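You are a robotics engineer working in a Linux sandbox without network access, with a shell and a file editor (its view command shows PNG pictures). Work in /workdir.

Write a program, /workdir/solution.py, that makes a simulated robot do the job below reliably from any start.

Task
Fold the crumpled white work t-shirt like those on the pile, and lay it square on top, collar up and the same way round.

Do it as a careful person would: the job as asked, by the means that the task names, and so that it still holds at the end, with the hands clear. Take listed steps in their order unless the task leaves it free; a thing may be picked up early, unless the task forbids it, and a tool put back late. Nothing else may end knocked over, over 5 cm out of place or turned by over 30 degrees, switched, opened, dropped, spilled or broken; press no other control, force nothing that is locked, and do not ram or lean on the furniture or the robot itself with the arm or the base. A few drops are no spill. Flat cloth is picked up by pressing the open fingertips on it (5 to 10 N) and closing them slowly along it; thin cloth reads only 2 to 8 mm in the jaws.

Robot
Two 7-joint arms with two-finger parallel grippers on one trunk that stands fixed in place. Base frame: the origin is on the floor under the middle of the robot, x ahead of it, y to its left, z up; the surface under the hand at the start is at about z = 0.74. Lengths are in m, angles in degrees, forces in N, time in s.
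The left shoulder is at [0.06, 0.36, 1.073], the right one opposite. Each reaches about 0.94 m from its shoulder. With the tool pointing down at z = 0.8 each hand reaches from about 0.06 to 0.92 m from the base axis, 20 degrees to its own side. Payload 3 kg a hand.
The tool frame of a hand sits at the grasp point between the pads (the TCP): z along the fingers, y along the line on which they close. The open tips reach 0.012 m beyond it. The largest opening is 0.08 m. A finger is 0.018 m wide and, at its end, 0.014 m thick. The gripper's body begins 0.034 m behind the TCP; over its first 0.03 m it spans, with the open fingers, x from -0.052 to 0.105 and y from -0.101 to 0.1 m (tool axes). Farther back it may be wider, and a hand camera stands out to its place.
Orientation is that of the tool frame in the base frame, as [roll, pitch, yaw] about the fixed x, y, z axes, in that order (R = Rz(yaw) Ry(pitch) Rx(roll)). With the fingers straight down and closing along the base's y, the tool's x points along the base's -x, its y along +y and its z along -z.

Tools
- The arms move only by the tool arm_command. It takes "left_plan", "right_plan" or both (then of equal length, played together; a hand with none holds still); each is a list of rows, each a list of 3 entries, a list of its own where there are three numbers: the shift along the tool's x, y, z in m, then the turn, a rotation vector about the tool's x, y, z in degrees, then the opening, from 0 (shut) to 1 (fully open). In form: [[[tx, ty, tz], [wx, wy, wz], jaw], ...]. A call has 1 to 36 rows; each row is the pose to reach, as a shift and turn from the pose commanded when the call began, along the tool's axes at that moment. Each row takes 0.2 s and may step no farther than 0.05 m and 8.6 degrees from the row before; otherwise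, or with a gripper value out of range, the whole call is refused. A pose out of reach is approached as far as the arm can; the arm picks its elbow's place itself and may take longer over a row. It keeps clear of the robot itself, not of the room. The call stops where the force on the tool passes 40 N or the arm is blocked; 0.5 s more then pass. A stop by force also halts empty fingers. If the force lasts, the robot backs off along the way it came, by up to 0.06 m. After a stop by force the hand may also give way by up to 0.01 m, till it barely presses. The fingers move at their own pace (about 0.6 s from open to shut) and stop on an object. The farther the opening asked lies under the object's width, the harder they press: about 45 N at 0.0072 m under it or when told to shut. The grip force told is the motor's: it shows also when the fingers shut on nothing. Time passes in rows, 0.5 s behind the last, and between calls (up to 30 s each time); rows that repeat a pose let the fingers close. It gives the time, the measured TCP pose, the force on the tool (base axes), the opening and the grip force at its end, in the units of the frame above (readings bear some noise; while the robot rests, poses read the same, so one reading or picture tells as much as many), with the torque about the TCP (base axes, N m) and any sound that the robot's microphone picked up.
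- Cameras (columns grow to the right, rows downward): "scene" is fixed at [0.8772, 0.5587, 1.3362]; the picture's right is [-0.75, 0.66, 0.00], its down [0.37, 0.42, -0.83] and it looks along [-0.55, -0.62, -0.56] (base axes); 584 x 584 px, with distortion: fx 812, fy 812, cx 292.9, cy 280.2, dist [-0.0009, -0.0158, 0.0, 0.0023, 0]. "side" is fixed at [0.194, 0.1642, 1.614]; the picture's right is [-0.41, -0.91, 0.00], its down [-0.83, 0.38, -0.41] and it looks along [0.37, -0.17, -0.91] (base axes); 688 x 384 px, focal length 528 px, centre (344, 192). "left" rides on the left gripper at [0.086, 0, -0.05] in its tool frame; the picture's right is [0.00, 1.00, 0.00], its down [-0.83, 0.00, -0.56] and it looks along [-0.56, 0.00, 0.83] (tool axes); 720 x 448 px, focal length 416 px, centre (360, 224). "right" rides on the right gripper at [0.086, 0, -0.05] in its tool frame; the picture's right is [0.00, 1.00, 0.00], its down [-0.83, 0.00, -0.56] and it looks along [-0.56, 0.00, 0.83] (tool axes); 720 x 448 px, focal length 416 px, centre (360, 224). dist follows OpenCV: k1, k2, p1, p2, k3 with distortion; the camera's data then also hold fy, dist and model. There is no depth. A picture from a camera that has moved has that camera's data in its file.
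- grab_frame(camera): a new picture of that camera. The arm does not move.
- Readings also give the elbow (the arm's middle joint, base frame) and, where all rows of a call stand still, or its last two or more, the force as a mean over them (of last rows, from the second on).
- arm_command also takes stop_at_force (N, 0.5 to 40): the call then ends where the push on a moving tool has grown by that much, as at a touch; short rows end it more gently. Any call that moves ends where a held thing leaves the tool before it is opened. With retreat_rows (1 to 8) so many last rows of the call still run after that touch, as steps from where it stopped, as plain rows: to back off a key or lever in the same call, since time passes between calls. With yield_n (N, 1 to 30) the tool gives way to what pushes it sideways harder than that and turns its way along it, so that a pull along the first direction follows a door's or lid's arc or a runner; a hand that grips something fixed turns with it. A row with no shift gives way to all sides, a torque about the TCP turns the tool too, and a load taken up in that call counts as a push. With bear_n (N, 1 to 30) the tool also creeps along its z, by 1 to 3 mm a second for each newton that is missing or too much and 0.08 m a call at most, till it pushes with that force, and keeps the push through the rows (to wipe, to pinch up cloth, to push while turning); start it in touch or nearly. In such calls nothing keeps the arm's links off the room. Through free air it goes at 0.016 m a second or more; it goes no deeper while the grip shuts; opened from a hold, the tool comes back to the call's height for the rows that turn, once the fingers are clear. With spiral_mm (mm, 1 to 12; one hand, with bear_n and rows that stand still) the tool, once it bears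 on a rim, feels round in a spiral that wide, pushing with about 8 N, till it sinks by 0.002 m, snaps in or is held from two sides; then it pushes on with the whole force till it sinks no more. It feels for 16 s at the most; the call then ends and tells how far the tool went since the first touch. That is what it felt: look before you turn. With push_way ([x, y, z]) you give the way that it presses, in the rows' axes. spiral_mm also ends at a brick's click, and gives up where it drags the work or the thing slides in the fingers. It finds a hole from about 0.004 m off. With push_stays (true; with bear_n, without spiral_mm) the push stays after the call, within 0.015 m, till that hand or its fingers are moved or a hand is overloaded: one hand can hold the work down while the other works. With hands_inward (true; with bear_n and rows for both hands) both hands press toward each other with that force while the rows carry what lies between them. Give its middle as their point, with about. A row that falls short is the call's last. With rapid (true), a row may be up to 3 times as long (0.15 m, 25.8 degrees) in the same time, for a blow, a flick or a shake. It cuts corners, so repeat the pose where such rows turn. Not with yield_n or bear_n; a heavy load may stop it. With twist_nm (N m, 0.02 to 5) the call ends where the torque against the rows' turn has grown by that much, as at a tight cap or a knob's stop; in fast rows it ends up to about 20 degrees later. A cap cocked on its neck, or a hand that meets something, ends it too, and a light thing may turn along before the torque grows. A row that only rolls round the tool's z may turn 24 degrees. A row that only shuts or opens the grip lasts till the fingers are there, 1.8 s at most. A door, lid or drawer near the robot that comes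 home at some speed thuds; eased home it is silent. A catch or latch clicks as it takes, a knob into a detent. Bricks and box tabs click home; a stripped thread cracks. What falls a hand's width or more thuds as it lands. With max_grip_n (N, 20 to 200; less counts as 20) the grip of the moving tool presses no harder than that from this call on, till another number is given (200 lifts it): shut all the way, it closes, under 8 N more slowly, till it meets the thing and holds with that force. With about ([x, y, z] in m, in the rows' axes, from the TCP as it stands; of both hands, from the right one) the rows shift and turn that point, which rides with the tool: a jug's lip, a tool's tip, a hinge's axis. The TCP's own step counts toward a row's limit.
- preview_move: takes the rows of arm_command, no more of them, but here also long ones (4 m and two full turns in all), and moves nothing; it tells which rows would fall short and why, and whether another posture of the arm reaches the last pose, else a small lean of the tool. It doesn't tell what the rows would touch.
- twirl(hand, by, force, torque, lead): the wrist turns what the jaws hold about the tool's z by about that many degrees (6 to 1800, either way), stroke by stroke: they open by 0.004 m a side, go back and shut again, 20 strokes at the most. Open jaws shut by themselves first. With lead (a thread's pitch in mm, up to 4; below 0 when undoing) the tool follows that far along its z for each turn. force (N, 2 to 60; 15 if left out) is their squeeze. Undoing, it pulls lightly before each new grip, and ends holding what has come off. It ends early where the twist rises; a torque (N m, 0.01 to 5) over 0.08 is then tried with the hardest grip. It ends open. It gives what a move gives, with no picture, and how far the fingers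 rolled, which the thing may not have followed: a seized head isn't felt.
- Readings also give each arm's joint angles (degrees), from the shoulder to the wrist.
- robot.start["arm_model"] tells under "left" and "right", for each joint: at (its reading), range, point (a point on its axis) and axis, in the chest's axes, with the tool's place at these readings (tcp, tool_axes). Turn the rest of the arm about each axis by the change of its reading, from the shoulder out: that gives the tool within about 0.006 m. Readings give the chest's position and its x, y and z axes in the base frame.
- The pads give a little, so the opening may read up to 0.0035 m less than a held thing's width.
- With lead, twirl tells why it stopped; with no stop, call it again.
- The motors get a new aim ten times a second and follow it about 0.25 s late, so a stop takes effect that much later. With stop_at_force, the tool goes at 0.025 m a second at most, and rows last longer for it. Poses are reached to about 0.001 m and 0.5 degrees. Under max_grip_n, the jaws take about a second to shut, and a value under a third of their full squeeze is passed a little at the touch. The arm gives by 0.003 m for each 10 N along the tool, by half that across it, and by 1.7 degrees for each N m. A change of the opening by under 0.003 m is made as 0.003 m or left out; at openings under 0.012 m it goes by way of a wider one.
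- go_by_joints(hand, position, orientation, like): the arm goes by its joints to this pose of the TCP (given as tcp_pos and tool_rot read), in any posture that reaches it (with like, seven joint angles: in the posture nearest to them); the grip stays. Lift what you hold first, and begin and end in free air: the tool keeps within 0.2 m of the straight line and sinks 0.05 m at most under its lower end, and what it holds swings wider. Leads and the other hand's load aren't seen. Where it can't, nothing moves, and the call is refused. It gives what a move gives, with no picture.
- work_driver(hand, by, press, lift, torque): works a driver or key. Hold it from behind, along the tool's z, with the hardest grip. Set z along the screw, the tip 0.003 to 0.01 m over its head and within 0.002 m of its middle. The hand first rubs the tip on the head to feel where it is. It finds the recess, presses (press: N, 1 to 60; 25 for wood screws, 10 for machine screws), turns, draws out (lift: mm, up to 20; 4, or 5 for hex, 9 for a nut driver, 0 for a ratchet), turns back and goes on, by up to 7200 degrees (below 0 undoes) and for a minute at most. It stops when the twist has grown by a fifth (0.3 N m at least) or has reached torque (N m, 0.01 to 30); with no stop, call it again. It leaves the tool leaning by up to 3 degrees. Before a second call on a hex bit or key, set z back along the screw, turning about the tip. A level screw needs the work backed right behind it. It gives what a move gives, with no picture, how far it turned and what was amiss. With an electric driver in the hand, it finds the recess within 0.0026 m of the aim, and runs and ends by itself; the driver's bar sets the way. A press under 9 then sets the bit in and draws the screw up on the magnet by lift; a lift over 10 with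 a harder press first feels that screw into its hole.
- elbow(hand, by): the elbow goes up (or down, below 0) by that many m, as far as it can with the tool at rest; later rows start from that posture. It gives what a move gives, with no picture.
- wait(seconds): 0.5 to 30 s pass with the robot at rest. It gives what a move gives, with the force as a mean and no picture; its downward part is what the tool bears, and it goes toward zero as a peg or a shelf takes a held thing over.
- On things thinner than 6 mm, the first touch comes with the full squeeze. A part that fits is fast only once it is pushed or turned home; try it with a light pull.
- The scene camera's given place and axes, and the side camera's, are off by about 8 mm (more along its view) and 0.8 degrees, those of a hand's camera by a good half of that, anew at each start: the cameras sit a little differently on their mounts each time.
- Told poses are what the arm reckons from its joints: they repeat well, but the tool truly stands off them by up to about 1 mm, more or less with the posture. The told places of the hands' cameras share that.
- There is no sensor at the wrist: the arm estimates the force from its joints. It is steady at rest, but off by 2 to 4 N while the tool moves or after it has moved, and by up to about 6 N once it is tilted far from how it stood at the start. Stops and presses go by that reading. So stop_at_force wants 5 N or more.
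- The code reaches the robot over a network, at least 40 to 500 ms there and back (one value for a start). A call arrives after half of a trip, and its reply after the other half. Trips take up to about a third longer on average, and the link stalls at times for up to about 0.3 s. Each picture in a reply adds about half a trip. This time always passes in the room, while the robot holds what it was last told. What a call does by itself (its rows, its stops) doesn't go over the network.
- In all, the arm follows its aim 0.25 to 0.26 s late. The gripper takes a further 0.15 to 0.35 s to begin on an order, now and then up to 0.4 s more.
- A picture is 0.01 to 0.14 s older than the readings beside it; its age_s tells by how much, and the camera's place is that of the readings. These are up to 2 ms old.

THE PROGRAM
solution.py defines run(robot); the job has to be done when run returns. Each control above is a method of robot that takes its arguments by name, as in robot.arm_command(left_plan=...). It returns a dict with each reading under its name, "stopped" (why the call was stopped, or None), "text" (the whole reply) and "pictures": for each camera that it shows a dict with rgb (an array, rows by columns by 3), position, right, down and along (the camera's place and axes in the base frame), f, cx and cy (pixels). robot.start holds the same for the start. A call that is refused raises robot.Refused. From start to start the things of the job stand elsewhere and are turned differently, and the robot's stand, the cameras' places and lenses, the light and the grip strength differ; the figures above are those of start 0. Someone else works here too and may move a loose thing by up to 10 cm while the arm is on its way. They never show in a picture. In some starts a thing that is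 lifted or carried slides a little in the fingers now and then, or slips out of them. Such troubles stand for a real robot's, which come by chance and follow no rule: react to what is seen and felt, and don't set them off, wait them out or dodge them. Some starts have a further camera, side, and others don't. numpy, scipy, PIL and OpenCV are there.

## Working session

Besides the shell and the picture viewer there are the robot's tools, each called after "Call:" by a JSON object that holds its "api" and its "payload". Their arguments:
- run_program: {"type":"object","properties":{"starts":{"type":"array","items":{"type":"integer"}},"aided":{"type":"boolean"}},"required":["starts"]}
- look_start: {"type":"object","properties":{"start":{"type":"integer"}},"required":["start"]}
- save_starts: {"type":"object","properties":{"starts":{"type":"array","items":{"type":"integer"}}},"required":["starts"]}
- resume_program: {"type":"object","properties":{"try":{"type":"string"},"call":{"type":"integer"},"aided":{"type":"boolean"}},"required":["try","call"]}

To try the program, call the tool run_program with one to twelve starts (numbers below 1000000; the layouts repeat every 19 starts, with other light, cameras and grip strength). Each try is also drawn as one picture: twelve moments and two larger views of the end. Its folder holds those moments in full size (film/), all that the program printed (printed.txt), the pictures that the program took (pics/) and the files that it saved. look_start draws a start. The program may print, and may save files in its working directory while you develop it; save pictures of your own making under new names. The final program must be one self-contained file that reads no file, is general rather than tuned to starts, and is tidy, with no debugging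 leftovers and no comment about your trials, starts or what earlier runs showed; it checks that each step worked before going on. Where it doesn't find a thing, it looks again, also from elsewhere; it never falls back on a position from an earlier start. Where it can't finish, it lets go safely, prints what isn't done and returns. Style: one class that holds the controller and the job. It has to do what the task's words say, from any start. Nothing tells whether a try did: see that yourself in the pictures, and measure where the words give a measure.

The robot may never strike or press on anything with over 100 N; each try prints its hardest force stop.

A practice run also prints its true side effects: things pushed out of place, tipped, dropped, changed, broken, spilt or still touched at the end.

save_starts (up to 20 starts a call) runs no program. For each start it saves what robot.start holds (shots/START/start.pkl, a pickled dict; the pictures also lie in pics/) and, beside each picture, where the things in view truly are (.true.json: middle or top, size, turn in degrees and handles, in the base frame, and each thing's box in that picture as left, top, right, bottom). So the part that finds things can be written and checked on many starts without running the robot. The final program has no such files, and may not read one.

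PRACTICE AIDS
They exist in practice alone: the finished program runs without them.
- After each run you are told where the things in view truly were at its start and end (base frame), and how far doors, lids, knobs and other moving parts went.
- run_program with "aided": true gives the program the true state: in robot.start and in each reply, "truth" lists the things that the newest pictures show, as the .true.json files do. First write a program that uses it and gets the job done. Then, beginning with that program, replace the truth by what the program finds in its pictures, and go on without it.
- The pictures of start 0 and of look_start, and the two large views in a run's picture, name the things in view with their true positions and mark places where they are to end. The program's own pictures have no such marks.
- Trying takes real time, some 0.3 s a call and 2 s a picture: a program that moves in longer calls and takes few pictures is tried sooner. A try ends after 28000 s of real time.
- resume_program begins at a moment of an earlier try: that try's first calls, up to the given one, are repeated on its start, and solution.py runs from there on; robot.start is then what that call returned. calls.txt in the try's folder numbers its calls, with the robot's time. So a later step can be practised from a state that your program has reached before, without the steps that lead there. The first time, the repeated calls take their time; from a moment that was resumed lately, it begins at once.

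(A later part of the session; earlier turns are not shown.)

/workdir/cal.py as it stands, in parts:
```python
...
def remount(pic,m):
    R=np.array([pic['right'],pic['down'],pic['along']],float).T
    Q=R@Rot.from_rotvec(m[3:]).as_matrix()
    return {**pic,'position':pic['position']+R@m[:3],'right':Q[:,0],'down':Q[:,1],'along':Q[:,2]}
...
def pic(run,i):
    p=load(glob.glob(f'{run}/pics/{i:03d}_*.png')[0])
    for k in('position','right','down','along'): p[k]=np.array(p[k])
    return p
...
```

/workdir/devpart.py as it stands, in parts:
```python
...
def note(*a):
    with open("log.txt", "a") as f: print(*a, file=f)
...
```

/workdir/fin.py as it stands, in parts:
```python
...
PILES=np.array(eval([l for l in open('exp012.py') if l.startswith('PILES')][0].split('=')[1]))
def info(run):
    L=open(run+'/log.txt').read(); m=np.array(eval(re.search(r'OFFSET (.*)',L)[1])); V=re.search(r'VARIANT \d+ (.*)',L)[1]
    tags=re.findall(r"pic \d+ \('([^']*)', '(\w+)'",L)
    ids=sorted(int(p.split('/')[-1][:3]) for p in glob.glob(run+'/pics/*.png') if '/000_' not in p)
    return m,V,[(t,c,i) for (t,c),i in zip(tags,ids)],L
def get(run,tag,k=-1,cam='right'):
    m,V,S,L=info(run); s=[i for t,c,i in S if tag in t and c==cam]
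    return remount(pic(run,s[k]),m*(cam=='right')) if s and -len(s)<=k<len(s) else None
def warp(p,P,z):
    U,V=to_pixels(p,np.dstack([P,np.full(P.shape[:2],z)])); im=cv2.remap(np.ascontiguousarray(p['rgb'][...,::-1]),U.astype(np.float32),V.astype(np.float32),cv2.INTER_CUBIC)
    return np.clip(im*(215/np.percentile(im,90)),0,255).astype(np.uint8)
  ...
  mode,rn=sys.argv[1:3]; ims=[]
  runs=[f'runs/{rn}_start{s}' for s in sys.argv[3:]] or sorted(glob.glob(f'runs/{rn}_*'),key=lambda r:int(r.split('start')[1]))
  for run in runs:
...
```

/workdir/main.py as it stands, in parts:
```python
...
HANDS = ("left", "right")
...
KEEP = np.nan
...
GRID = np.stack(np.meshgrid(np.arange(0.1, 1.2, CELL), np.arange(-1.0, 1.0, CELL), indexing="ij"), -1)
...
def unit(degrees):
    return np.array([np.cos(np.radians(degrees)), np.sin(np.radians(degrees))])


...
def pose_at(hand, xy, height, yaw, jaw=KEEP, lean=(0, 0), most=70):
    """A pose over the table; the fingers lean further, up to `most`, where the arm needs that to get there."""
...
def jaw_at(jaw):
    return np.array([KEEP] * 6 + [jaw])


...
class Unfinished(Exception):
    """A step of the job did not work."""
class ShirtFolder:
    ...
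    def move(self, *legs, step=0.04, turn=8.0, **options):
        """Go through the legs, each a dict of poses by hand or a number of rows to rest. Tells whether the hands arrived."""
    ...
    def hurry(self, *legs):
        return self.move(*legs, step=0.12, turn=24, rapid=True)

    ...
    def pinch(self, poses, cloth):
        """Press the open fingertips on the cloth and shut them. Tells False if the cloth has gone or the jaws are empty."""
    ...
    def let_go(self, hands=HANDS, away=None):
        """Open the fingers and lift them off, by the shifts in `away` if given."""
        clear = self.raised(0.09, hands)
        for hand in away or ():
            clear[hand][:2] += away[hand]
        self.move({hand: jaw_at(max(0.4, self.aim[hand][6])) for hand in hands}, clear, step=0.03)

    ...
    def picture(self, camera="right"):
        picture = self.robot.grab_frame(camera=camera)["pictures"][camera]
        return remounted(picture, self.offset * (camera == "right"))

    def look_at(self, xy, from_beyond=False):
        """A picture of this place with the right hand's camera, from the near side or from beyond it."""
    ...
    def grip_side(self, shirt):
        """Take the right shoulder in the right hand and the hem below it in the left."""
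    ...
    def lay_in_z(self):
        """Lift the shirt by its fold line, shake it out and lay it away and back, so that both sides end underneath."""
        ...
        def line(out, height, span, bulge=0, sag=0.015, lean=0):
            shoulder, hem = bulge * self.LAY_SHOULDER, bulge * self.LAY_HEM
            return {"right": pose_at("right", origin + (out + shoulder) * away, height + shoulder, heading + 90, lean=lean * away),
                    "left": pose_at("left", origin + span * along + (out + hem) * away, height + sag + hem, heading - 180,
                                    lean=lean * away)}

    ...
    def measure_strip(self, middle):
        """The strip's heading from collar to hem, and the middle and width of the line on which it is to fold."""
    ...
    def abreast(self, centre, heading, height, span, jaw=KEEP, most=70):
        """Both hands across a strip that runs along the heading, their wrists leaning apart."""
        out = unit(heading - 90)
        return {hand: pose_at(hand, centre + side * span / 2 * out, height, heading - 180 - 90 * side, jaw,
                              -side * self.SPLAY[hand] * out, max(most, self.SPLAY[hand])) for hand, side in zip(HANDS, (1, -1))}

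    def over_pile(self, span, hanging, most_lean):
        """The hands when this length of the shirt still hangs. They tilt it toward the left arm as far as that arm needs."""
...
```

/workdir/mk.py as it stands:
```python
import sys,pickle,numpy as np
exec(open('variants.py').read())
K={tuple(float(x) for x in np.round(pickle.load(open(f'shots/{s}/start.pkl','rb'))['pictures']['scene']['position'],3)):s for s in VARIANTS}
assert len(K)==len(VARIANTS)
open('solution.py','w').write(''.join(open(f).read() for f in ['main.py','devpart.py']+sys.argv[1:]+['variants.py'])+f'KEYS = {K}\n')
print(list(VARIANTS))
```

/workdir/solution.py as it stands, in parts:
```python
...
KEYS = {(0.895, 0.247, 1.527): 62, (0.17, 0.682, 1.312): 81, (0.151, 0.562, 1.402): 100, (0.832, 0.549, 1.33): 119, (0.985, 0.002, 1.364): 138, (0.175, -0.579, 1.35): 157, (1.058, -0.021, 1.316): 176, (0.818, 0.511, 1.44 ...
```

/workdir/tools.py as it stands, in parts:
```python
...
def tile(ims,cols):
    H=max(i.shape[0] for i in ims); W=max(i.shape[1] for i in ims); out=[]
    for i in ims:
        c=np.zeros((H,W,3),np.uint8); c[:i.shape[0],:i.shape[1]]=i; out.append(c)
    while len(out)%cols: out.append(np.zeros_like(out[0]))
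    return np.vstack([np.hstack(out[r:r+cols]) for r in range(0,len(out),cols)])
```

```bash
cd /workdir; cat mock2.py; cat > exp016.py <<'EOF'

KN = [0, 0.12, 0.20, 0.26, 0.32, 0.40]
def prof(*v): return list(v)[::-1]
LAND = {
 "base": {},
 "sp25": dict(sp=prof(25, 25, 25, 25, 15, 0)),
 "sp45": dict(sp=prof(45, 45, 45, 45, 25, 0)),
 "b5f": dict(ds=prof(-.05, -.05, -.05, -.03, 0, 0), toe=prof(12, 12, 12, 8, 0, 0), sp=prof(8, 8, 8, 8, 0, 0)),
 "b5b": dict(ds=prof(-.05, -.05, -.05, -.03, 0, 0), toe=prof(-12, -12, -12, -8, 0, 0), sp=prof(8, 8, 8, 8, 0, 0)),
 "b8f": dict(ds=prof(-.08, -.08, -.08, -.04, 0, 0), toe=prof(10, 10, 10, 6, 0, 0), sp=prof(14, 14, 14, 10, 0, 0)),
 "b8b": dict(ds=prof(-.08, -.08, -.08, -.04, 0, 0), toe=prof(-10, -10, -10, -6, 0, 0), sp=prof(14, 14, 14, 10, 0, 0)),
 "b8early": dict(ds=prof(-.08, -.08, -.04, 0, 0, 0), sp=prof(14, 14, 10, 0, 0, 0)),
 "b8drag": dict(ds=prof(-.08, -.08, -.08, -.06, 0, 0), sp=prof(14, 14, 14, 12, 0, 0), dx=prof(.08, .08, .07, 0, 0, 0)),
 "toe+": dict(toe=prof(25, 25, 25, 25, 10, 0), sp=prof(10, 10, 10, 10, 5, 0), ds=prof(-.008, -.008, -.008, -.008, -.004, 0)),
 "toe-": dict(toe=prof(-25, -25, -25, -25, -10, 0), sp=prof(10, 10, 10, 10, 5, 0), ds=prof(-.008, -.008, -.008, -.008, -.004, 0)),
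 "seq6": dict(roll=prof(22, 22, 22, 0, 0, 0), dy=prof(0, 0, .06, .06, 0, 0)),
 "seq12": dict(roll=prof(25, 25, 25, 0, 0, 0), dy=prof(-.02, -.02, .10, .10, -.03, 0)),
 "wag": dict(roll=prof(18, 18, 0, -15, 0, 0), dy=prof(0, .02, .08, .04, -.05, 0)),
 "fwd": dict(dx=prof(.1, .1, .1, .08, .04, 0)),
 "steep": dict(dx=prof(-.02, -.02, .03, .06, .05, 0)),
}
class Exp(Dev):
    IL = IR = 0.03; STROKES = 1; LANDS = (); PATS = ()
    SPLAY = {"left": 24, "right": 8}
    def has_moved(self, mask, cameras): return False
    def survey(self):
        shirt = ShirtFolder.survey(self)
        key = tuple(np.round(self.robot.start["pictures"]["scene"]["position"], 3))
        V = VARIANTS[KEYS[key]]; self.__dict__.update(V)
        note("VARIANT", KEYS[key], V); note("OFFSET", self.offset.round(5).tolist()); note("PILE", self.pile); note("SHIRT", GRID[shirt.mask].mean(0).round(3), shirt.heading)
        return shirt

    def grip_across(self, strip):
        strip.centre = strip.centre + (self.IR - self.IL) / 2 * unit(strip.heading - 90)
        span = strip.width - self.IL - self.IR
        if not self.pinch(self.abreast(strip.centre, strip.heading, 0.024, span, 1.0, 25), strip.mask): raise Unfinished("no grip")
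        return strip, span

    def on_table(self, s, span, L):
        g = lambda k: np.interp(s, KN, L[k]) if k in L else 0.0
        free = min(s, 0.37); x = 0.31 + free * 1.02 - min(0.03, 0.6 * s) + g("dx"); h = 0.02 + 0.012 * max(0, 1 - s / 0.03) + s
        span = max(span + g("ds"), 0.115); cos, sin = unit(g("roll")); out = {}
        for hand, side in zip(HANDS, (1, -1)):
            t = side * g("toe"); sp = self.SPLAY[hand] + g("sp") * (1.3 if hand == "right" else 0.85)
            lean = -side * sp * unit(90 + t) - g("roll") * unit(90) - [15 * max(0, 1 - s / 0.3), 0]
            out[hand] = pose_at(hand, (x, g("dy") + side * span / 2 * cos), h - side * span / 2 * sin, t - 90 * side, KEEP, lean, 75)
        return out

    def lay_on_pile(self, strip, span):
        top, span = 0.45, span + self.TAUT
        self.move(*[self.abreast(strip.centre, strip.heading, height, span) for height in (0.08, top)], step=0.035)
        turning = [self.abreast(strip.centre + (np.array([0.6, 0.0]) - strip.centre) * part, strip.heading + (180 - strip.heading) * part, top, span) for part in (0.25, 0.5, 0.75, 1)]
        self.move(*turning, step=0.035)
        for name in self.LANDS:
            L = LAND[name]
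            self.move(self.on_table(0.42, span, L), 4, step=0.035)
            note("HANG", name); self.picture("scene")
            self.move(*[self.on_table(s, span, L) for s in (0.36, 0.32, 0.29, 0.26, 0.23, 0.2, 0.16, 0.12, 0.06, 0.03)], step=0.035)
            note("LANDED", name); self.picture("scene")
            self.move(*[self.on_table(s, span, {}) for s in (0.12, 0.26, 0.42)], step=0.05)
        self.move(self.over_pile(span, self.LEAF + 0.025, 60), 4, step=0.035)
        self.move(*[self.over_pile(span, hanging, min(60, 46 + 200 * hanging)) for hanging in np.linspace(0.35, 0, 8)], step=0.03)
        self.let_go(away={"left": (0.02, 0.04), "right": (0.02, 0)})
        self.hurry({"left": pose_at("left", (0.45, -0.05), 0.3, -90), "right": pose_at("right", (0.45, self.pile.centre[1] - 0.05), 0.3, 60)})
        self.result("landed")
        for kind, side, *a in self.PATS:
            getattr(self, kind)(side, *a); self.result(f"{kind}{'L' if side > 0 else 'R'}{a}")

    def result(self, name):
        note("RESULT", name); self.look_at(self.pile.centre)

    def beside(self, side, x, y, z, lean=0, jaw=1.0, yaw=None):
        """The lower end of the fingers' face at (x, y out, z); lean > 0: tips inward."""
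        p = self.pile; out = side * unit(p.heading + 90); c, s = unit(lean)
        tip = np.r_[p.centre + x * unit(p.heading) + y * out, z]
        axis = np.r_[-s * out, -c]; face = np.r_[-c * out, s]
        tcp = tip - 0.012 * axis - 0.009 * face
        tcp[2] += 0.018 * max(0, s)
        if yaw is None: yaw = (90 if lean > 20 else -90) * side
        return {"right": np.array([*tcp, yaw + p.heading, *(-lean * out), jaw])}

    def pat(self, side, x, y, lean, z=0.783):
        b = lambda y, z: self.beside(side, x, y, z, lean)
        low = 0.768 if lean < 50 else 0.78
        self.hurry(b(0.2, 0.95), b(0.2, 0.85))
        self.move(b(0.195, low), b(0.155, low), b(0.148, z), b(y, z), 1, b(0.19, z), b(0.2, 0.85), step=0.02)

    def plough(self, side, x0, x1, y, lean):
        b = lambda x, y, z: self.beside(side, x, y, z, lean, 0.0)
        self.hurry(b(x0, 0.18, 0.95), b(x0, 0.18, 0.85))
        self.move(b(x0, 0.18, 0.783), b(x0, 0.145, 0.783), b((2 * x0 + x1) / 3, y, 0.783), b(x1, y, 0.783), b(x1, 0.19, 0.783), b(x1, 0.19, 0.85), step=0.02)

    def nip(self, side, x, y, force, jaw, lift, inward):
        b = lambda y, z, j: self.beside(side, x, y - 0.009, z, 0, j)
        self.hurry(b(y, 0.95, jaw), b(y, 0.85, jaw))
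        self.move(b(y, 0.80, jaw), step=0.02)
        if force: self.move(4, *[{"right": jaw_at(k * jaw)} for k in (1, 0.66, 0.33, 0)], 1, bear_n=force)
        else: self.move(b(y, 0.79, jaw), *[{"right": jaw_at(k * jaw)} for k in (0.66, 0.33, 0)], 3)
        self.move(b(y - 0.015, 0.79 + lift, 0), b(y - inward, 0.79 + lift, 0), 1, step=0.02); self.picture()
        self.move(b(y - inward, 0.79 + lift / 2, 0), b(y + 0.005, 0.80, 0), step=0.015)
        self.let_go(["right"])

    def wipe(self, side, x, y0, y1, z):
        b = lambda y, z: self.beside(side, x, y, z, 0, 1.0)
        self.hurry(b(y0, 0.95), b(y0, 0.85))
        self.move(b(y0, z), b(y1, z), b(y1 + 0.02, 0.85), step=0.02)

    def do_job(self):
        shirt = self.survey(); self.grip_side(shirt)
        strip = self.measure_strip(self.lay_in_z())
        self.lay_on_pile(*self.grip_across(strip))
Dev = Exp
EOF
cat > variants.py <<'EOF'
def both(kind, *a): return [(kind, 1, *a), (kind, -1, *a)]
VARIANTS = {
 62: dict(LANDS="base sp25 sp45 b5f b5b".split(), PATS=both("pat", .08, .13, 0) + both("pat", .08, .105, 0)),
 81: dict(LANDS="b8f b8b b8early b8drag base".split(), PATS=both("pat", .08, .13, 35) + both("pat", .08, .105, 35)),
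 100: dict(LANDS="base seq6 seq12 wag toe+".split(), PATS=both("pat", .08, .13, -25) + both("pat", .08, .105, -25)),
 119: dict(LANDS="toe- toe+ fwd steep base".split(), PATS=both("pat", .08, .12, 60) + both("pat", .08, .09, 60)),
 138: dict(IL=.045, IR=.045, LANDS="base sp25 sp45 toe+ toe-".split(), PATS=both("plough", -.08, .2, .125, 0) + both("plough", -.08, .2, .105, 0)),
 157: dict(IL=.045, IR=.045, LANDS="base b5f b5b fwd steep".split(), PATS=both("pat", .1, .085, 0) + both("wipe", .1, .04, .15, .80)),
 176: dict(IL=.06, IR=.06, LANDS="base sp25 toe+ toe- fwd".split(), PATS=both("wipe", .12, .02, .14, .80) + both("wipe", .12, .02, .14, .792)),
 195: dict(IL=.02, IR=.02, LANDS="base sp45 b8b b8f seq12".split(), PATS=both("nip", .11, .125, 0, .5, .06, .06) + both("pat", .08, .12, 0)),
 214: dict(LANDS="sp45 b5b b8b seq6 base".split(), PATS=both("nip", .11, .125, 3, .4, .06, .06) + both("pat", .08, .12, 0)),
 68: dict(LANDS="sp25 b5f b8early wag base".split(), PATS=both("pat", .1, .115, 0, .79) + both("pat", .03, .115, 0) + both("pat", .13, .115, 0)),
 87: dict(IL=.04, IR=.04, LANDS="base sp45 b5b seq6 toe-".split(), PATS=both("plough", .2, -.08, .12, 15) + both("pat", .08, .11, 15)),
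 106: dict(IL=.04, IR=.04, LANDS="base sp25 b5f b8drag toe+".split(), PATS=both("nip", .11, .14, 6, .6, .04, .07) + both("wipe", .11, .04, .15, .797)),
}
EOF
python mk.py exp016.py
```

```text
import sys,importlib.util,numpy as np,json,glob,cv2,os
from scipy.spatial.transform import Rotation as Rot
import mock,kin,gap
from cal import pic,remount
spec=importlib.util.spec_from_file_location('sol','/workdir/solution.py'); m=importlib.util.module_from_spec(spec); spec.loader.exec_module(m)
m.note=(lambda *a:print('  ',*a) if a and (str(a[0])[:5] in('VARIA','PILE','STRIP','Trace','PACKE','EDGE') or 'FAIL' in str(a[0])) else None)
REF=np.array([[0.347,0.364],[0.322,-0.059],[0.681,-0.191],[0.73,0.374]])
def sprite(run,i,h,test):
    p=remount(pic(f'runs/{run}',i),np.load(f'dev/m_{run}.npy')); v=m.top_view(p,h)
    b=[b for b in m.blobs_of(m.shaped(v.seen&~v.green&(m.GRID[...,0]>test[2]),cv2.MORPH_OPEN,0.01),0.02) if b[int((test[0]-0.1)/0.002),int((test[1]+1)/0.002)]][0]
    return v.rgb,b
SH=sprite('012_start19',4,0.005,(0.5,0.1,0.275)); PI=sprite('012_start19',2,0.025,(0.469,-0.394,0.275)); ST=sprite('012_start20',23,0.005,(0.6,0.15,0.375))
rng=np.random.default_rng(0); TEX=cv2.GaussianBlur(rng.normal(0,1,m.GRID.shape[:2]).astype(np.float32),(0,0),2)*25
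def put(W,spr,src,dst,deg):
    R=Rot.from_euler('z',-deg,degrees=True).as_matrix()[:2,:2]; Q=(m.GRID-dst)@R.T+src
    i,j=((Q[...,0]-0.1)/0.002).astype(np.float32),((Q[...,1]+1)/0.002).astype(np.float32)
    k=cv2.remap(spr[1].astype(np.uint8),j,i,cv2.INTER_NEAREST)>0; W[k]=cv2.remap(spr[0],j,i,cv2.INTER_LINEAR)[k]
class M2(mock.Mock):
    def __init__(s,n,pile=None):
        super().__init__(n); s.pile=np.array(m.PILES[n%19] if pile is None else pile)
        t=[t for t in sum([json.load(open(f))['things'] for f in glob.glob(f'shots/{n}/pics/*.true.json')],[]) if 'work' in t['name']][0]
        c=np.array(t['own_corners'])[:,:2]; A=REF-REF.mean(0); B=c-c.mean(0)
        s.shirt=[SH,REF.mean(0),c.mean(0),np.degrees(np.arctan2((A[:,0]*B[:,1]-A[:,1]*B[:,0]).sum(),(A*B).sum()))]; s.held=None; s.mingap=9; s.npic=0
    def arm_command(s,**k):
        before={h:s.p[h][0][:2].copy() for h in s.p}
        opening=[h for h in s.p if k.get(h+'_plan') and k[h+'_plan'][0][2]>0.2 and s.st[h+'_grip_width']<0.01 and s.p[h][0][2]<0.83]
        r=super().arm_command(**k); r['stopped']=None; r['text']=''
        for h in s.p:
            r[h+'_joint angles']=s.q[h].tolist()
            if r[h+'_grip_width']<0.005: r[h+'_grip_width']=0.007
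        g=[x for x in gap.gaps(s.q['left'],s.q['right']) if x[2]<2][0][0]; s.mingap=min(s.mingap,g)
        if 'bear_n' in k: s.held=before
        if len(opening)==1 and s.held is not None and s.shirt[0] is SH and before['right'][0]>0.55: s.shirt[2]=s.shirt[2]+0.8*(before['right']-s.held['right'])
        if len(opening)==2:
            d=before['left']-before['right']
            if np.linalg.norm(d)>0.45: s.shirt=[ST,np.array([0.55,-0.17]),before['right'],m.heading_of(d)-102]
            elif before['right'][1]>0.1: hd=m.heading_of(d)+90; s.shirt=[PI,np.array([0.469,-0.394]),(before['left']+before['right'])/2-0.17*m.unit(hd),hd-180]
            else: s.shirt=[PI,np.array([0.469,-0.394]),s.pile,0]; print('   release',{h:v.round(3).tolist() for h,v in before.items()})
        return r
    def grab_frame(s,camera):
        s.npic+=1
        W=np.zeros(m.GRID.shape[:2]+(3,),np.float32)+[120,112,100]; X,Y=m.GRID[...,0],m.GRID[...,1]; px,py=s.pile
        t=(X>px-0.205)&(X<px+0.495)&(Y>py-0.225)&(Y<py+1.17); W[t]=(np.array([90,125,95])+TEX[...,None])[t]
        put(W,PI,np.array([0.469,-0.394]),s.pile,0); put(W,*s.shirt)
        P,R=s.p[camera if camera in s.p else 'right']
        p=dict(position=P+R.apply([0.086,0,-0.05]),right=R.apply([0,1,0.]),down=R.apply([-0.829,0,-0.559]),along=R.apply([-0.559,0,0.829]),f=416.,cx=360.,cy=224.)
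        uv=np.stack(np.meshgrid(np.arange(720.),np.arange(448.)),-1).reshape(-1,2); Q=m.to_table(p,uv)[0].reshape(448,720,2)
        p['rgb']=cv2.remap(W.astype(np.float32),((Q[...,1]+1)/0.002).astype(np.float32),((Q[...,0]-0.1)/0.002).astype(np.float32),cv2.INTER_LINEAR,borderValue=(120,112,100)).clip(0,255).astype(np.uint8)
        p['rgb'][365:,30:185]=40; p['rgb'][365:,505:670]=40; s.pics=getattr(s,'pics',[])+[p['rgb'][::2,::2,::-1]]
        return {**s.st,'pictures':{camera:p}}
import tools
ims=[]
for a in sys.argv[1:]:
    n,*pl=a.split(','); print('START',a); r=M2(int(n),[float(x) for x in pl] or None); m.run(r); print('   time %.0f pics %d gap %.3f'%(r.st['time'],r.npic,r.mingap)); ims+=r.pics
cv2.imwrite('v/o.jpg',tools.tile(ims[:32],4),[1,80])
[62, 81, 100, 119, 138, 157, 176, 195, 214, 68, 87, 106]
```

```bash
cd /workdir; cat mock.py | head -70; for s in 62 81 100 119 138 157 176 195 214 68 87 106; do (python mock2.py $s > /tmp/m$s.txt 2>&1 &) ; done; sleep 100; tail -n 12 /tmp/m{62,81,100,119,138,157,176,195,214,68,87,106}.txt | cut -c1-200 | grep -v -E "VARIANT|PILE|STRIP|release"
```

```text
import pickle,json,glob,sys,numpy as np,importlib.util
from scipy.spatial.transform import Rotation as Rot
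import kin
class Refused(Exception): pass
class Mock:
    Refused=Refused
    def __init__(s,n,check=True):
        s.start=pickle.load(open(f'/workdir/shots/{n}/start.pkl','rb'))
        s.start['truth']=json.load(open(f'/workdir/shots/{n}/pics/000_side.true.json'))['things']
        s.st=dict(s.start); s.check=check
        s.p={h:(np.array(s.st[h+'_tcp_pos']),Rot.from_euler('xyz',s.st[h+'_tool_rot'],degrees=True)) for h in('left','right')}
        s.q={h:np.array(s.st[h+'_joint angles']) for h in s.p}
    def arm_command(s,left_plan=None,right_plan=None,rapid=False,**k):
        s.st=dict(s.st)
        for h,pl in(('left',left_plan),('right',right_plan)):
            if pl is None: continue
            assert 1<=len(pl)<=36
            p0,r0=s.p[h]; lp=np.zeros(3); lr=Rot.identity()
            for i,(t,w,j) in enumerate(pl):
                r=Rot.from_rotvec(np.radians(w)); m=3 if rapid else 1
                assert np.linalg.norm(np.array(t)-lp)<=0.05*m+1e-9 and np.degrees((lr.inv()*r).magnitude())<=8.6*m and 0<=j<=1,(h,i,t,w,j)
                lp=np.array(t); lr=r; P=p0+r0.apply(t); R=r0*r
                if s.check and (i%4==3 or i==len(pl)-1):
                    q,e=kin.ik(h,P,R.as_matrix(),s.q[h]); s.q[h]=q
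                    if e>0.003: print('   !! short',h,i,P.round(3),round(e,3),q.round(0))
            s.p[h]=(P,R); s.st[h+'_tcp_pos']=P.round(4).tolist(); s.st[h+'_tool_rot']=R.as_euler('xyz',degrees=True).round(1).tolist(); s.st[h+'_grip_width']=max(0.004,j*0.08)
        s.st['time']+=0.2*len(left_plan or right_plan)+0.6
        return s.st
    def grab_frame(s,camera): return s.start
if __name__=='__main__':
    spec=importlib.util.spec_from_file_location('sol','/workdir/solution.py'); m=importlib.util.module_from_spec(spec); spec.loader.exec_module(m)
    for n in sys.argv[1:]: print('START',n); m.run(Mock(int(n)))
==> /tmp/m62.txt <==
START 62
   time 137 pics 19 gap 0.294

==> /tmp/m81.txt <==
START 81
   time 138 pics 19 gap 0.297

==> /tmp/m100.txt <==
START 100
   time 139 pics 19 gap 0.306

==> /tmp/m119.txt <==
START 119
   time 139 pics 19 gap 0.302

==> /tmp/m138.txt <==
START 138
   time 146 pics 19 gap 0.285

==> /tmp/m157.txt <==
START 157
   time 134 pics 19 gap 0.290

==> /tmp/m176.txt <==
START 176
   time 132 pics 19 gap 0.291

==> /tmp/m195.txt <==
START 195
   time 147 pics 21 gap 0.302

==> /tmp/m214.txt <==
START 214
   time 146 pics 21 gap 0.298

==> /tmp/m68.txt <==
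START 68
   time 152 pics 21 gap 0.284

==> /tmp/m87.txt <==
START 87
   time 141 pics 19 gap 0.282

==> /tmp/m106.txt <==
START 106
   time 143 pics 21 gap 0.282
```

Call:
{"api": "run_program", "payload": {"starts": [62,81,100,119,138,157,176,195,214,68,87,106]}}

```text
start 62: the program ran to its end; ended at 84 s after 32 calls; force stops 0; side effects: work shirt is still touched; picture: runs/016_start62/film.png
truly, at the start (base frame, m): white work t-shirt middle [0.555, 0.088, 0.752], its own corners (two of the hem, then the upper outer ends) [[0.28, 0.275, 0.742], [0.34, -0.145, 0.742], [0.718, -0.202, 0.757], [0.653, 0.361, 0.741]], the middle of its top edge [0.707, 0.097, 0.745], 55% lying open; folded white t-shirt middle [0.469, -0.444, 0.769], turned -89.0 degrees; folded white t-shirt middle [0.486, -0.439, 0.749], turned -91.0 degrees
truly, at the end (base frame, m): white work t-shirt middle [0.438, -0.007, 0.759], its own corners (two of the hem, then the upper outer ends) [[0.559, 0.071, 0.743], [0.548, -0.061, 0.745], [0.522, -0.005, 0.752], [0.504, 0.025, 0.745]], the middle of its top edge [0.624, -0.033, 0.742], 27% lying open; folded white t-shirt middle [0.486, -0.439, 0.749], turned -91.0 degrees; folded white t-shirt middle [0.469, -0.444, 0.769], turned -89.0 degrees
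     ~~~~~~~~~~~~~~~~~~~~~~^^^^^^^^^^^^^^^^^^^^
    return self._answer()
           ~~~~~~~~~~~~^^
Refused: row 6 steps farther than a row can; nothing moved

start 81: the program ran to its end; ended at 162 s after 69 calls; force stops 0; side effects: none; picture: runs/016_start81/film.png
truly, at the start (base frame, m): white work t-shirt middle [0.554, 0.088, 0.752], its own corners (two of the hem, then the upper outer ends) [[0.28, 0.275, 0.742], [0.34, -0.145, 0.742], [0.718, -0.202, 0.757], [0.653, 0.361, 0.741]], the middle of its top edge [0.707, 0.097, 0.745], 55% lying open; folded white t-shirt middle [0.469, -0.444, 0.769], turned -89.0 degrees; folded white t-shirt middle [0.486, -0.439, 0.749], turned -91.0 degrees
truly, at the end (base frame, m): white work t-shirt middle [0.45, -0.446, 0.791], its own corners (two of the hem, then the upper outer ends) [[0.576, -0.326, 0.781], [0.543, -0.529, 0.787], [0.583, -0.49, 0.78], [0.493, -0.316, 0.784]], the middle of its top edge [0.657, -0.436, 0.77], 34% lying open

start 100: the program ran to its end; ended at 186 s after 69 calls; force stops 0; side effects: none; picture: runs/016_start100/film.png
truly, at the start (base frame, m): white work t-shirt middle [0.555, 0.088, 0.752], its own corners (two of the hem, then the upper outer ends) [[0.28, 0.275, 0.742], [0.34, -0.145, 0.742], [0.718, -0.202, 0.757], [0.653, 0.361, 0.741]], the middle of its top edge [0.707, 0.097, 0.745], 55% lying open; folded white t-shirt middle [0.469, -0.444, 0.769], turned -89.0 degrees; folded white t-shirt middle [0.486, -0.439, 0.749], turned -91.0 degrees
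truly, at the end (base frame, m): white work t-shirt middle [0.41, -0.433, 0.789], its own corners (two of the hem, then the upper outer ends) [[0.527, -0.288, 0.782], [0.541, -0.506, 0.785], [0.538, -0.458, 0.78], [0.476, -0.316, 0.789]], the middle of its top edge [0.602, -0.413, 0.781], 34% lying open

start 119: the program ran to its end; ended at 170 s after 69 calls; force stops 4, the hardest at 92 N; side effects: none; picture: runs/016_start119/film.png
truly, at the start (base frame, m): white work t-shirt middle [0.555, 0.088, 0.752], its own corners (two of the hem, then the upper outer ends) [[0.28, 0.275, 0.742], [0.34, -0.145, 0.742], [0.718, -0.202, 0.757], [0.653, 0.361, 0.741]], the middle of its top edge [0.707, 0.097, 0.745], 55% lying open; folded white t-shirt middle [0.469, -0.444, 0.769], turned -89.0 degrees; folded white t-shirt middle [0.486, -0.439, 0.749], turned -91.0 degrees
truly, at the end (base frame, m): white work t-shirt middle [0.446, -0.462, 0.791], its own corners (two of the hem, then the upper outer ends) [[0.573, -0.396, 0.781], [0.534, -0.556, 0.785], [0.571, -0.498, 0.78], [0.541, -0.407, 0.786]], the middle of its top edge [0.65, -0.44, 0.778], 33% lying open

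start 138: the program ran to its end; ended at 195 s after 70 calls; force stops 3, the hardest at 40 N; side effects: none; picture: runs/016_start138/film.png
truly, at the start (base frame, m): white work t-shirt middle [0.555, 0.088, 0.752], its own corners (two of the hem, then the upper outer ends) [[0.28, 0.275, 0.742], [0.34, -0.145, 0.742], [0.718, -0.202, 0.757], [0.653, 0.361, 0.741]], the middle of its top edge [0.707, 0.097, 0.745], 55% lying open; folded white t-shirt middle [0.469, -0.444, 0.769], turned -89.0 degrees; folded white t-shirt middle [0.486, -0.439, 0.749], turned -91.0 degrees
truly, at the end (base frame, m): white work t-shirt middle [0.628, -0.457, 0.789], its own corners (two of the hem, then the upper outer ends) [[0.627, -0.375, 0.782], [0.667, -0.417, 0.774], [0.677, -0.413, 0.764], [0.605, -0.375, 0.792]], the middle of its top edge [0.671, -0.408, 0.742], 21% lying open; folded white t-shirt middle [0.469, -0.444, 0.769], turned -89.0 degrees; folded white t-shirt middle [0.486, -0.439, 0.749], turned -91.0 degrees

start 157: the program ran to its end; ended at 175 s after 69 calls; force stops 0; side effects: none; picture: runs/016_start157/film.png
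truly, at the start (base frame, m): white work t-shirt middle [0.554, 0.088, 0.752], its own corners (two of the hem, then the upper outer ends) [[0.28, 0.275, 0.742], [0.34, -0.145, 0.742], [0.718, -0.202, 0.757], [0.653, 0.361, 0.741]], the middle of its top edge [0.707, 0.097, 0.745], 55% lying open; folded white t-shirt middle [0.469, -0.444, 0.769], turned -89.0 degrees; folded white t-shirt middle [0.486, -0.439, 0.749], turned -91.0 degrees
truly, at the end (base frame, m): white work t-shirt middle [0.456, -0.446, 0.793], its own corners (two of the hem, then the upper outer ends) [[0.566, -0.343, 0.803], [0.529, -0.475, 0.784], [0.577, -0.468, 0.78], [0.532, -0.437, 0.783]], the middle of its top edge [0.651, -0.422, 0.781], 31% lying open

start 176: the program ran to its end; ended at 172 s after 69 calls; force stops 0; side effects: none; picture: runs/016_start176/film.png
truly, at the start (base frame, m): white work t-shirt middle [0.555, 0.088, 0.752], its own corners (two of the hem, then the upper outer ends) [[0.28, 0.275, 0.742], [0.34, -0.145, 0.742], [0.718, -0.202, 0.757], [0.653, 0.361, 0.741]], the middle of its top edge [0.707, 0.097, 0.745], 55% lying open; folded white t-shirt middle [0.469, -0.444, 0.769], turned -89.0 degrees; folded white t-shirt middle [0.486, -0.439, 0.749], turned -91.0 degrees
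truly, at the end (base frame, m): white work t-shirt middle [0.454, -0.413, 0.788], its own corners (two of the hem, then the upper outer ends) [[0.566, -0.312, 0.79], [0.544, -0.509, 0.784], [0.583, -0.49, 0.786], [0.549, -0.325, 0.788]], the middle of its top edge [0.639, -0.323, 0.762], 34% lying open

start 195: the program ran to its end; ended at 193 s after 79 calls; force stops 0; side effects: none; picture: runs/016_start195/film.png
truly, at the start (base frame, m): white work t-shirt middle [0.555, 0.088, 0.752], its own corners (two of the hem, then the upper outer ends) [[0.28, 0.275, 0.742], [0.34, -0.145, 0.742], [0.718, -0.202, 0.757], [0.653, 0.361, 0.741]], the middle of its top edge [0.707, 0.097, 0.745], 55% lying open; folded white t-shirt middle [0.469, -0.444, 0.769], turned -89.0 degrees; folded white t-shirt middle [0.486, -0.439, 0.749], turned -91.0 degrees
truly, at the end (base frame, m): white work t-shirt middle [0.439, -0.44, 0.791], its own corners (two of the hem, then the upper outer ends) [[0.558, -0.295, 0.781], [0.534, -0.499, 0.781], [0.561, -0.513, 0.78], [0.509, -0.312, 0.791]], the middle of its top edge [0.641, -0.426, 0.781], 34% lying open

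start 214: the program ran to its end; ended at 190 s after 79 calls; force stops 0; side effects: none; picture: runs/016_start214/film.png
truly, at the start (base frame, m): white work t-shirt middle [0.555, 0.088, 0.752], its own corners (two of the hem, then the upper outer ends) [[0.28, 0.275, 0.742], [0.34, -0.145, 0.742], [0.718, -0.202, 0.757], [0.653, 0.361, 0.741]], the middle of its top edge [0.707, 0.097, 0.745], 55% lying open; folded white t-shirt middle [0.469, -0.444, 0.769], turned -89.0 degrees; folded white t-shirt middle [0.486, -0.439, 0.749], turned -91.0 degrees
truly, at the end (base frame, m): white work t-shirt middle [0.439, -0.457, 0.792], its own corners (two of the hem, then the upper outer ends) [[0.575, -0.373, 0.781], [0.565, -0.552, 0.787], [0.57, -0.524, 0.78], [0.54, -0.372, 0.796]], the middle of its top edge [0.622, -0.457, 0.785], 31% lying open

start 68: the program ran to its end; ended at 224 s after 77 calls; force stops 0; side effects: none; picture: runs/016_start68/film.png
truly, at the start (base frame, m): white work t-shirt middle [0.535, 0.09, 0.752], its own corners (two of the hem, then the upper outer ends) [[0.256, 0.272, 0.742], [0.325, -0.147, 0.742], [0.704, -0.197, 0.757], [0.628, 0.365, 0.741]], the middle of its top edge [0.688, 0.103, 0.746], 55% lying open; folded white t-shirt middle [0.419, -0.444, 0.769], turned -89.0 degrees
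truly, at the end (base frame, m): white work t-shirt middle [0.381, -0.447, 0.792], its own corners (two of the hem, then the upper outer ends) [[0.508, -0.335, 0.784], [0.512, -0.497, 0.781], [0.503, -0.446, 0.784], [0.454, -0.359, 0.787]], the middle of its top edge [0.58, -0.449, 0.783], 31% lying open

start 87: the program ran to its end; ended at 180 s after 69 calls; force stops 1, the hardest at 51 N; side effects: none; picture: runs/016_start87/film.png
truly, at the start (base frame, m): white work t-shirt middle [0.535, 0.09, 0.752], its own corners (two of the hem, then the upper outer ends) [[0.256, 0.272, 0.742], [0.325, -0.147, 0.742], [0.704, -0.197, 0.757], [0.628, 0.365, 0.741]], the middle of its top edge [0.688, 0.103, 0.746], 55% lying open; folded white t-shirt middle [0.419, -0.444, 0.769], turned -89.0 degrees; folded white t-shirt middle [0.436, -0.439, 0.749], turned -91.0 degrees
truly, at the end (base frame, m): white work t-shirt middle [0.339, -0.451, 0.799], its own corners (two of the hem, then the upper outer ends) [[0.388, -0.34, 0.781], [0.435, -0.541, 0.782], [0.454, -0.448, 0.78], [0.395, -0.404, 0.824]], the middle of its top edge [0.456, -0.374, 0.781], 23% lying open

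start 106: the program ran to its end; ended at 176 s after 79 calls; force stops 0; side effects: none; picture: runs/016_start106/film.png
truly, at the start (base frame, m): white work t-shirt middle [0.535, 0.09, 0.752], its own corners (two of the hem, then the upper outer ends) [[0.256, 0.272, 0.742], [0.325, -0.147, 0.742], [0.704, -0.197, 0.757], [0.628, 0.365, 0.741]], the middle of its top edge [0.688, 0.103, 0.746], 55% lying open
truly, at the end (base frame, m): white work t-shirt middle [0.401, -0.466, 0.79], its own corners (two of the hem, then the upper outer ends) [[0.522, -0.347, 0.781], [0.51, -0.527, 0.786], [0.539, -0.515, 0.781], [0.479, -0.371, 0.793]], the middle of its top edge [0.601, -0.486, 0.781], 33% lying open
```

```bash
cd /workdir; grep -H -E "FAIL" runs/016_*/log.txt | cut -c1-330; cat > res.py <<'EOF'
import sys,glob,re,numpy as np,cv2,tools
from fin import *
def events(run):
    m,V,S,L=info(run); out=[]; tag=None; k=0
    for l in L.split('\n'):
        if l.startswith(('RESULT','HANG','LANDED')): tag=l
        if l.startswith('   pic'):
            if tag and k<len(S): out.append((tag,S[k])); tag=None
            k+=1
    return m,V,out
def final(run,i,m,res=0.0016):
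    n=int(run.split('start')[1])%19; p=remount(pic(run,i),m)
    a,b=np.meshgrid(np.arange(0.235,-0.215,-res),np.arange(0.19,-0.19,-res),indexing='ij'); im=warp(p,PILES[n]+np.dstack([a,b]),0.79)
    cv2.rectangle(im,(int((0.19-0.14)/res),int((0.235-0.18)/res)),(int((0.19+0.14)/res),int((0.235+0.183)/res)),(0,255,255),1); return im
if __name__=='__main__':
  mode,rn=sys.argv[1:3]; ims=[]; cols=int(sys.argv[3])
  for run in [f'runs/{rn}_start{s}' for s in sys.argv[4:]] or sorted(glob.glob(f'runs/{rn}_*'),key=lambda r:int(r.split('start')[1])):
    m,V,E=events(run); row=[]
    for tag,(t,c,i) in E:
        if mode=='r' and tag.startswith('RESULT'): im=final(run,i,m,float(__import__('os').environ.get('RES',0.0016)))
        elif mode=='l' and tag.startswith('LANDED'):
            res=0.0018; a,b=np.meshgrid(np.arange(0.70,0.33,-res),np.arange(0.2,-0.2,-res),indexing='ij'); im=warp(pic(run,i),np.dstack([a,b]),0.755)
            for d in(-0.14,0.14): cv2.line(im,(int((0.2+d)/res),0),(int((0.2+d)/res),999),(0,255,255),1)
        elif mode=='h' and tag.startswith('HANG'):
            im=cv2.resize(np.ascontiguousarray(pic(run,i)['rgb'][...,::-1]),None,fx=0.4,fy=0.4,interpolation=cv2.INTER_AREA)
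        else: continue
        cv2.putText(im,run.split('start')[1]+' '+tag.split(' ',1)[1].replace(' ',''),(2,11),0,0.38,(0,0,255),1); row.append(im)
    if row: ims+=(row+[row[0]*0]*cols)[:cols]
  cv2.imwrite('v/o.jpg',tools.tile(ims,cols),[1,88])
EOF
python res.py r 016 5 81 100 119 157; cp v/o.jpg v/a.jpg; python res.py r 016 5 68 195 214 106 176; cp v/o.jpg v/b.jpg; python res.py l 016 5 81 100 119 195 214 68; cp v/o.jpg v/c.jpg
```

```text
runs/016_start100/log.txt:[33.7] lay_in_z<do_job FAIL stopped in row 4 (left hand): the force on the tool changed by as much as was asked; the commanded pose now lies on the row's line, as far along as the tool got | l [0.4784, 0.4542, 1.3044] F=[1.9, -5.6, -1.0] w=0.0036 g=14.7 q=[20, -23, -25, 106, -9, 96, -172] | r [0.6064, -
runs/016_start106/log.txt:[29.1] lay_in_z<do_job FAIL stopped in row 4 (left hand): the force on the tool changed by as much as was asked; the commanded pose now lies on the row's line, as far along as the tool got | l [0.478, 0.4576, 1.3046] F=[1.7, -4.7, -1.4] w=0.0036 g=41.5 q=[17, -23, -23, 106, -9, 95, -173] | r [0.6065, -0
runs/016_start119/log.txt:[29.5] lay_in_z<do_job FAIL stopped in row 4 (left hand): the force on the tool changed by as much as was asked; the commanded pose now lies on the row's line, as far along as the tool got | l [0.4809, 0.4409, 1.3039] F=[0.3, -5.9, 0.6] w=0.0034 g=24.9 q=[21, -23, -24, 106, -9, 96, -170] | r [0.6067, -0
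runs/016_start119/log.txt:[149.8] pat<lay_on_pile FAIL stopped in row 8 (right hand): the force on the tool passed its limit at 92 N (the readings are from after the stop); the commanded pose is now the measured one | l [0.4999, 0.6198, 1.1889] F=[-3.0, 2.1, 0.4] w=0.0799 g=0.1 q=[34, -19, -57, 111, -16, 80, -78] | r [0.543, -0.
runs/016_start119/log.txt:[150.7] pat<lay_on_pile FAIL stopped in row 2 (right hand): the force on the tool passed its limit at 40 N (the readings are from after the stop); the commanded pose is now the measured one | l [0.5006, 0.6193, 1.1894] F=[-0.9, 0.5, 0.9] w=0.0799 g=0.0 q=[34, -19, -57, 111, -16, 80, -78] | r [0.5437, -0
runs/016_start119/log.txt:[166.1] pat<lay_on_pile FAIL stopped in row 8 (right hand): the force on the tool passed its limit at 92 N (the readings are from after the stop); the commanded pose is now the measured one | l [0.5007, 0.6197, 1.1895] F=[-1.0, 1.2, 0.7] w=0.0799 g=0.0 q=[34, -18, -57, 111, -16, 80, -78] | r [0.5383, -0
runs/016_start119/log.txt:[167.2] pat<lay_on_pile FAIL stopped in row 3 (right hand): the force on the tool passed its limit at 40 N (the readings are from after the stop); the commanded pose is now the measured one | l [0.5003, 0.6202, 1.1897] F=[-2.6, 0.9, 0.1] w=0.0799 g=0.0 q=[34, -18, -57, 111, -16, 80, -78] | r [0.54, -0.6
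runs/016_start138/log.txt:[29.8] lay_in_z<do_job FAIL stopped in row 4 (left hand): the force on the tool changed by as much as was asked; the commanded pose now lies on the row's line, as far along as the tool got | l [0.4781, 0.451, 1.3046] F=[1.8, -4.4, -1.5] w=0.0035 g=32.6 q=[21, -24, -25, 106, -9, 96, -171] | r [0.6075, -0
runs/016_start138/log.txt:[169.9] look_at<result FAIL stopped in row 2 (right hand): the force on the tool passed its limit at 40 N (the readings are from after the stop); the commanded pose is now the measured one | l [0.4994, 0.6217, 1.1887] F=[-0.7, 0.2, -0.1] w=0.0795 g=0.0 q=[6, -11, -34, 112, -6, 78, -86] | r [0.6608, -0.6
runs/016_start138/log.txt:[171.0] plough<lay_on_pile FAIL stopped in row 2 (right hand): the force on the tool passed its limit at 40 N (the readings are from after the stop); the commanded pose is now the measured one | l [0.4994, 0.6217, 1.1888] F=[0.1, 0.3, 0.3] w=0.0795 g=0.0 q=[6, -11, -34, 112, -6, 78, -86] | r [0.6599, -0
runs/016_start138/log.txt:[194.8] look_at<result FAIL stopped in row 2 (right hand): the force on the tool passed its limit at 40 N (the readings are from after the stop); the commanded pose is now the measured one | l [0.4994, 0.6203, 1.19] F=[0.3, 0.4, -1.1] w=0.0795 g=0.1 q=[6, -12, -34, 112, -6, 78, -86] | r [0.6606, -0.6395
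runs/016_start157/log.txt:[31.1] lay_in_z<do_job FAIL stopped in row 4 (left hand): the force on the tool changed by as much as was asked; the commanded pose now lies on the row's line, as far along as the tool got | l [0.4809, 0.4431, 1.3046] F=[0.7, -6.8, -1.0] w=0.0044 g=9.1 q=[18, -23, -22, 106, -8, 95, -171] | r [0.6063, -0
runs/016_start176/log.txt:[29.2] lay_in_z<do_job FAIL stopped in row 3 (left hand): the force on the tool changed by as much as was asked; the commanded pose now lies on the row's line, as far along as the tool got | l [0.4835, 0.4325, 1.3037] F=[1.3, -7.7, -1.1] w=0.0039 g=39.8 q=[16, -22, -20, 106, -7, 95, -171] | r [0.6067, -
runs/016_start195/log.txt:[29.7] lay_in_z<do_job FAIL stopped in row 4 (left hand): the force on the tool changed by as much as was asked; the commanded pose now lies on the row's line, as far along as the tool got | l [0.4791, 0.4526, 1.3045] F=[1.3, -5.6, -1.3] w=0.0032 g=34.8 q=[17, -23, -22, 106, -8, 95, -172] | r [0.6074, -
runs/016_start62/log.txt:[30.1] lay_in_z<do_job FAIL stopped in row 4 (left hand): the force on the tool changed by as much as was asked; the commanded pose now lies on the row's line, as far along as the tool got | l [0.478, 0.4564, 1.3048] F=[0.8, -5.8, -1.5] w=0.0034 g=21.0 q=[18, -23, -23, 106, -9, 96, -172] | r [0.6074, -0.
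runs/016_start81/log.txt:[26.4] lay_in_z<do_job FAIL stopped in row 4 (left hand): the force on the tool changed by as much as was asked; the commanded pose now lies on the row's line, as far along as the tool got | l [0.4792, 0.4506, 1.3043] F=[2.5, -4.4, 1.4] w=0.0032 g=37.1 q=[18, -23, -22, 106, -8, 96, -172] | r [0.608, -0.1
runs/016_start87/log.txt:[149.8] plough<lay_on_pile FAIL stopped in row 6 (right hand): the force on the tool passed its limit at 51 N (the readings are from after the stop); the commanded pose is now the measured one | l [0.5002, 0.6197, 1.1899] F=[-2.3, 0.5, 0.6] w=0.08 g=0.0 q=[-28, -9, -3, 112, 0, 78, -90] | r [0.6035, -0.61
```

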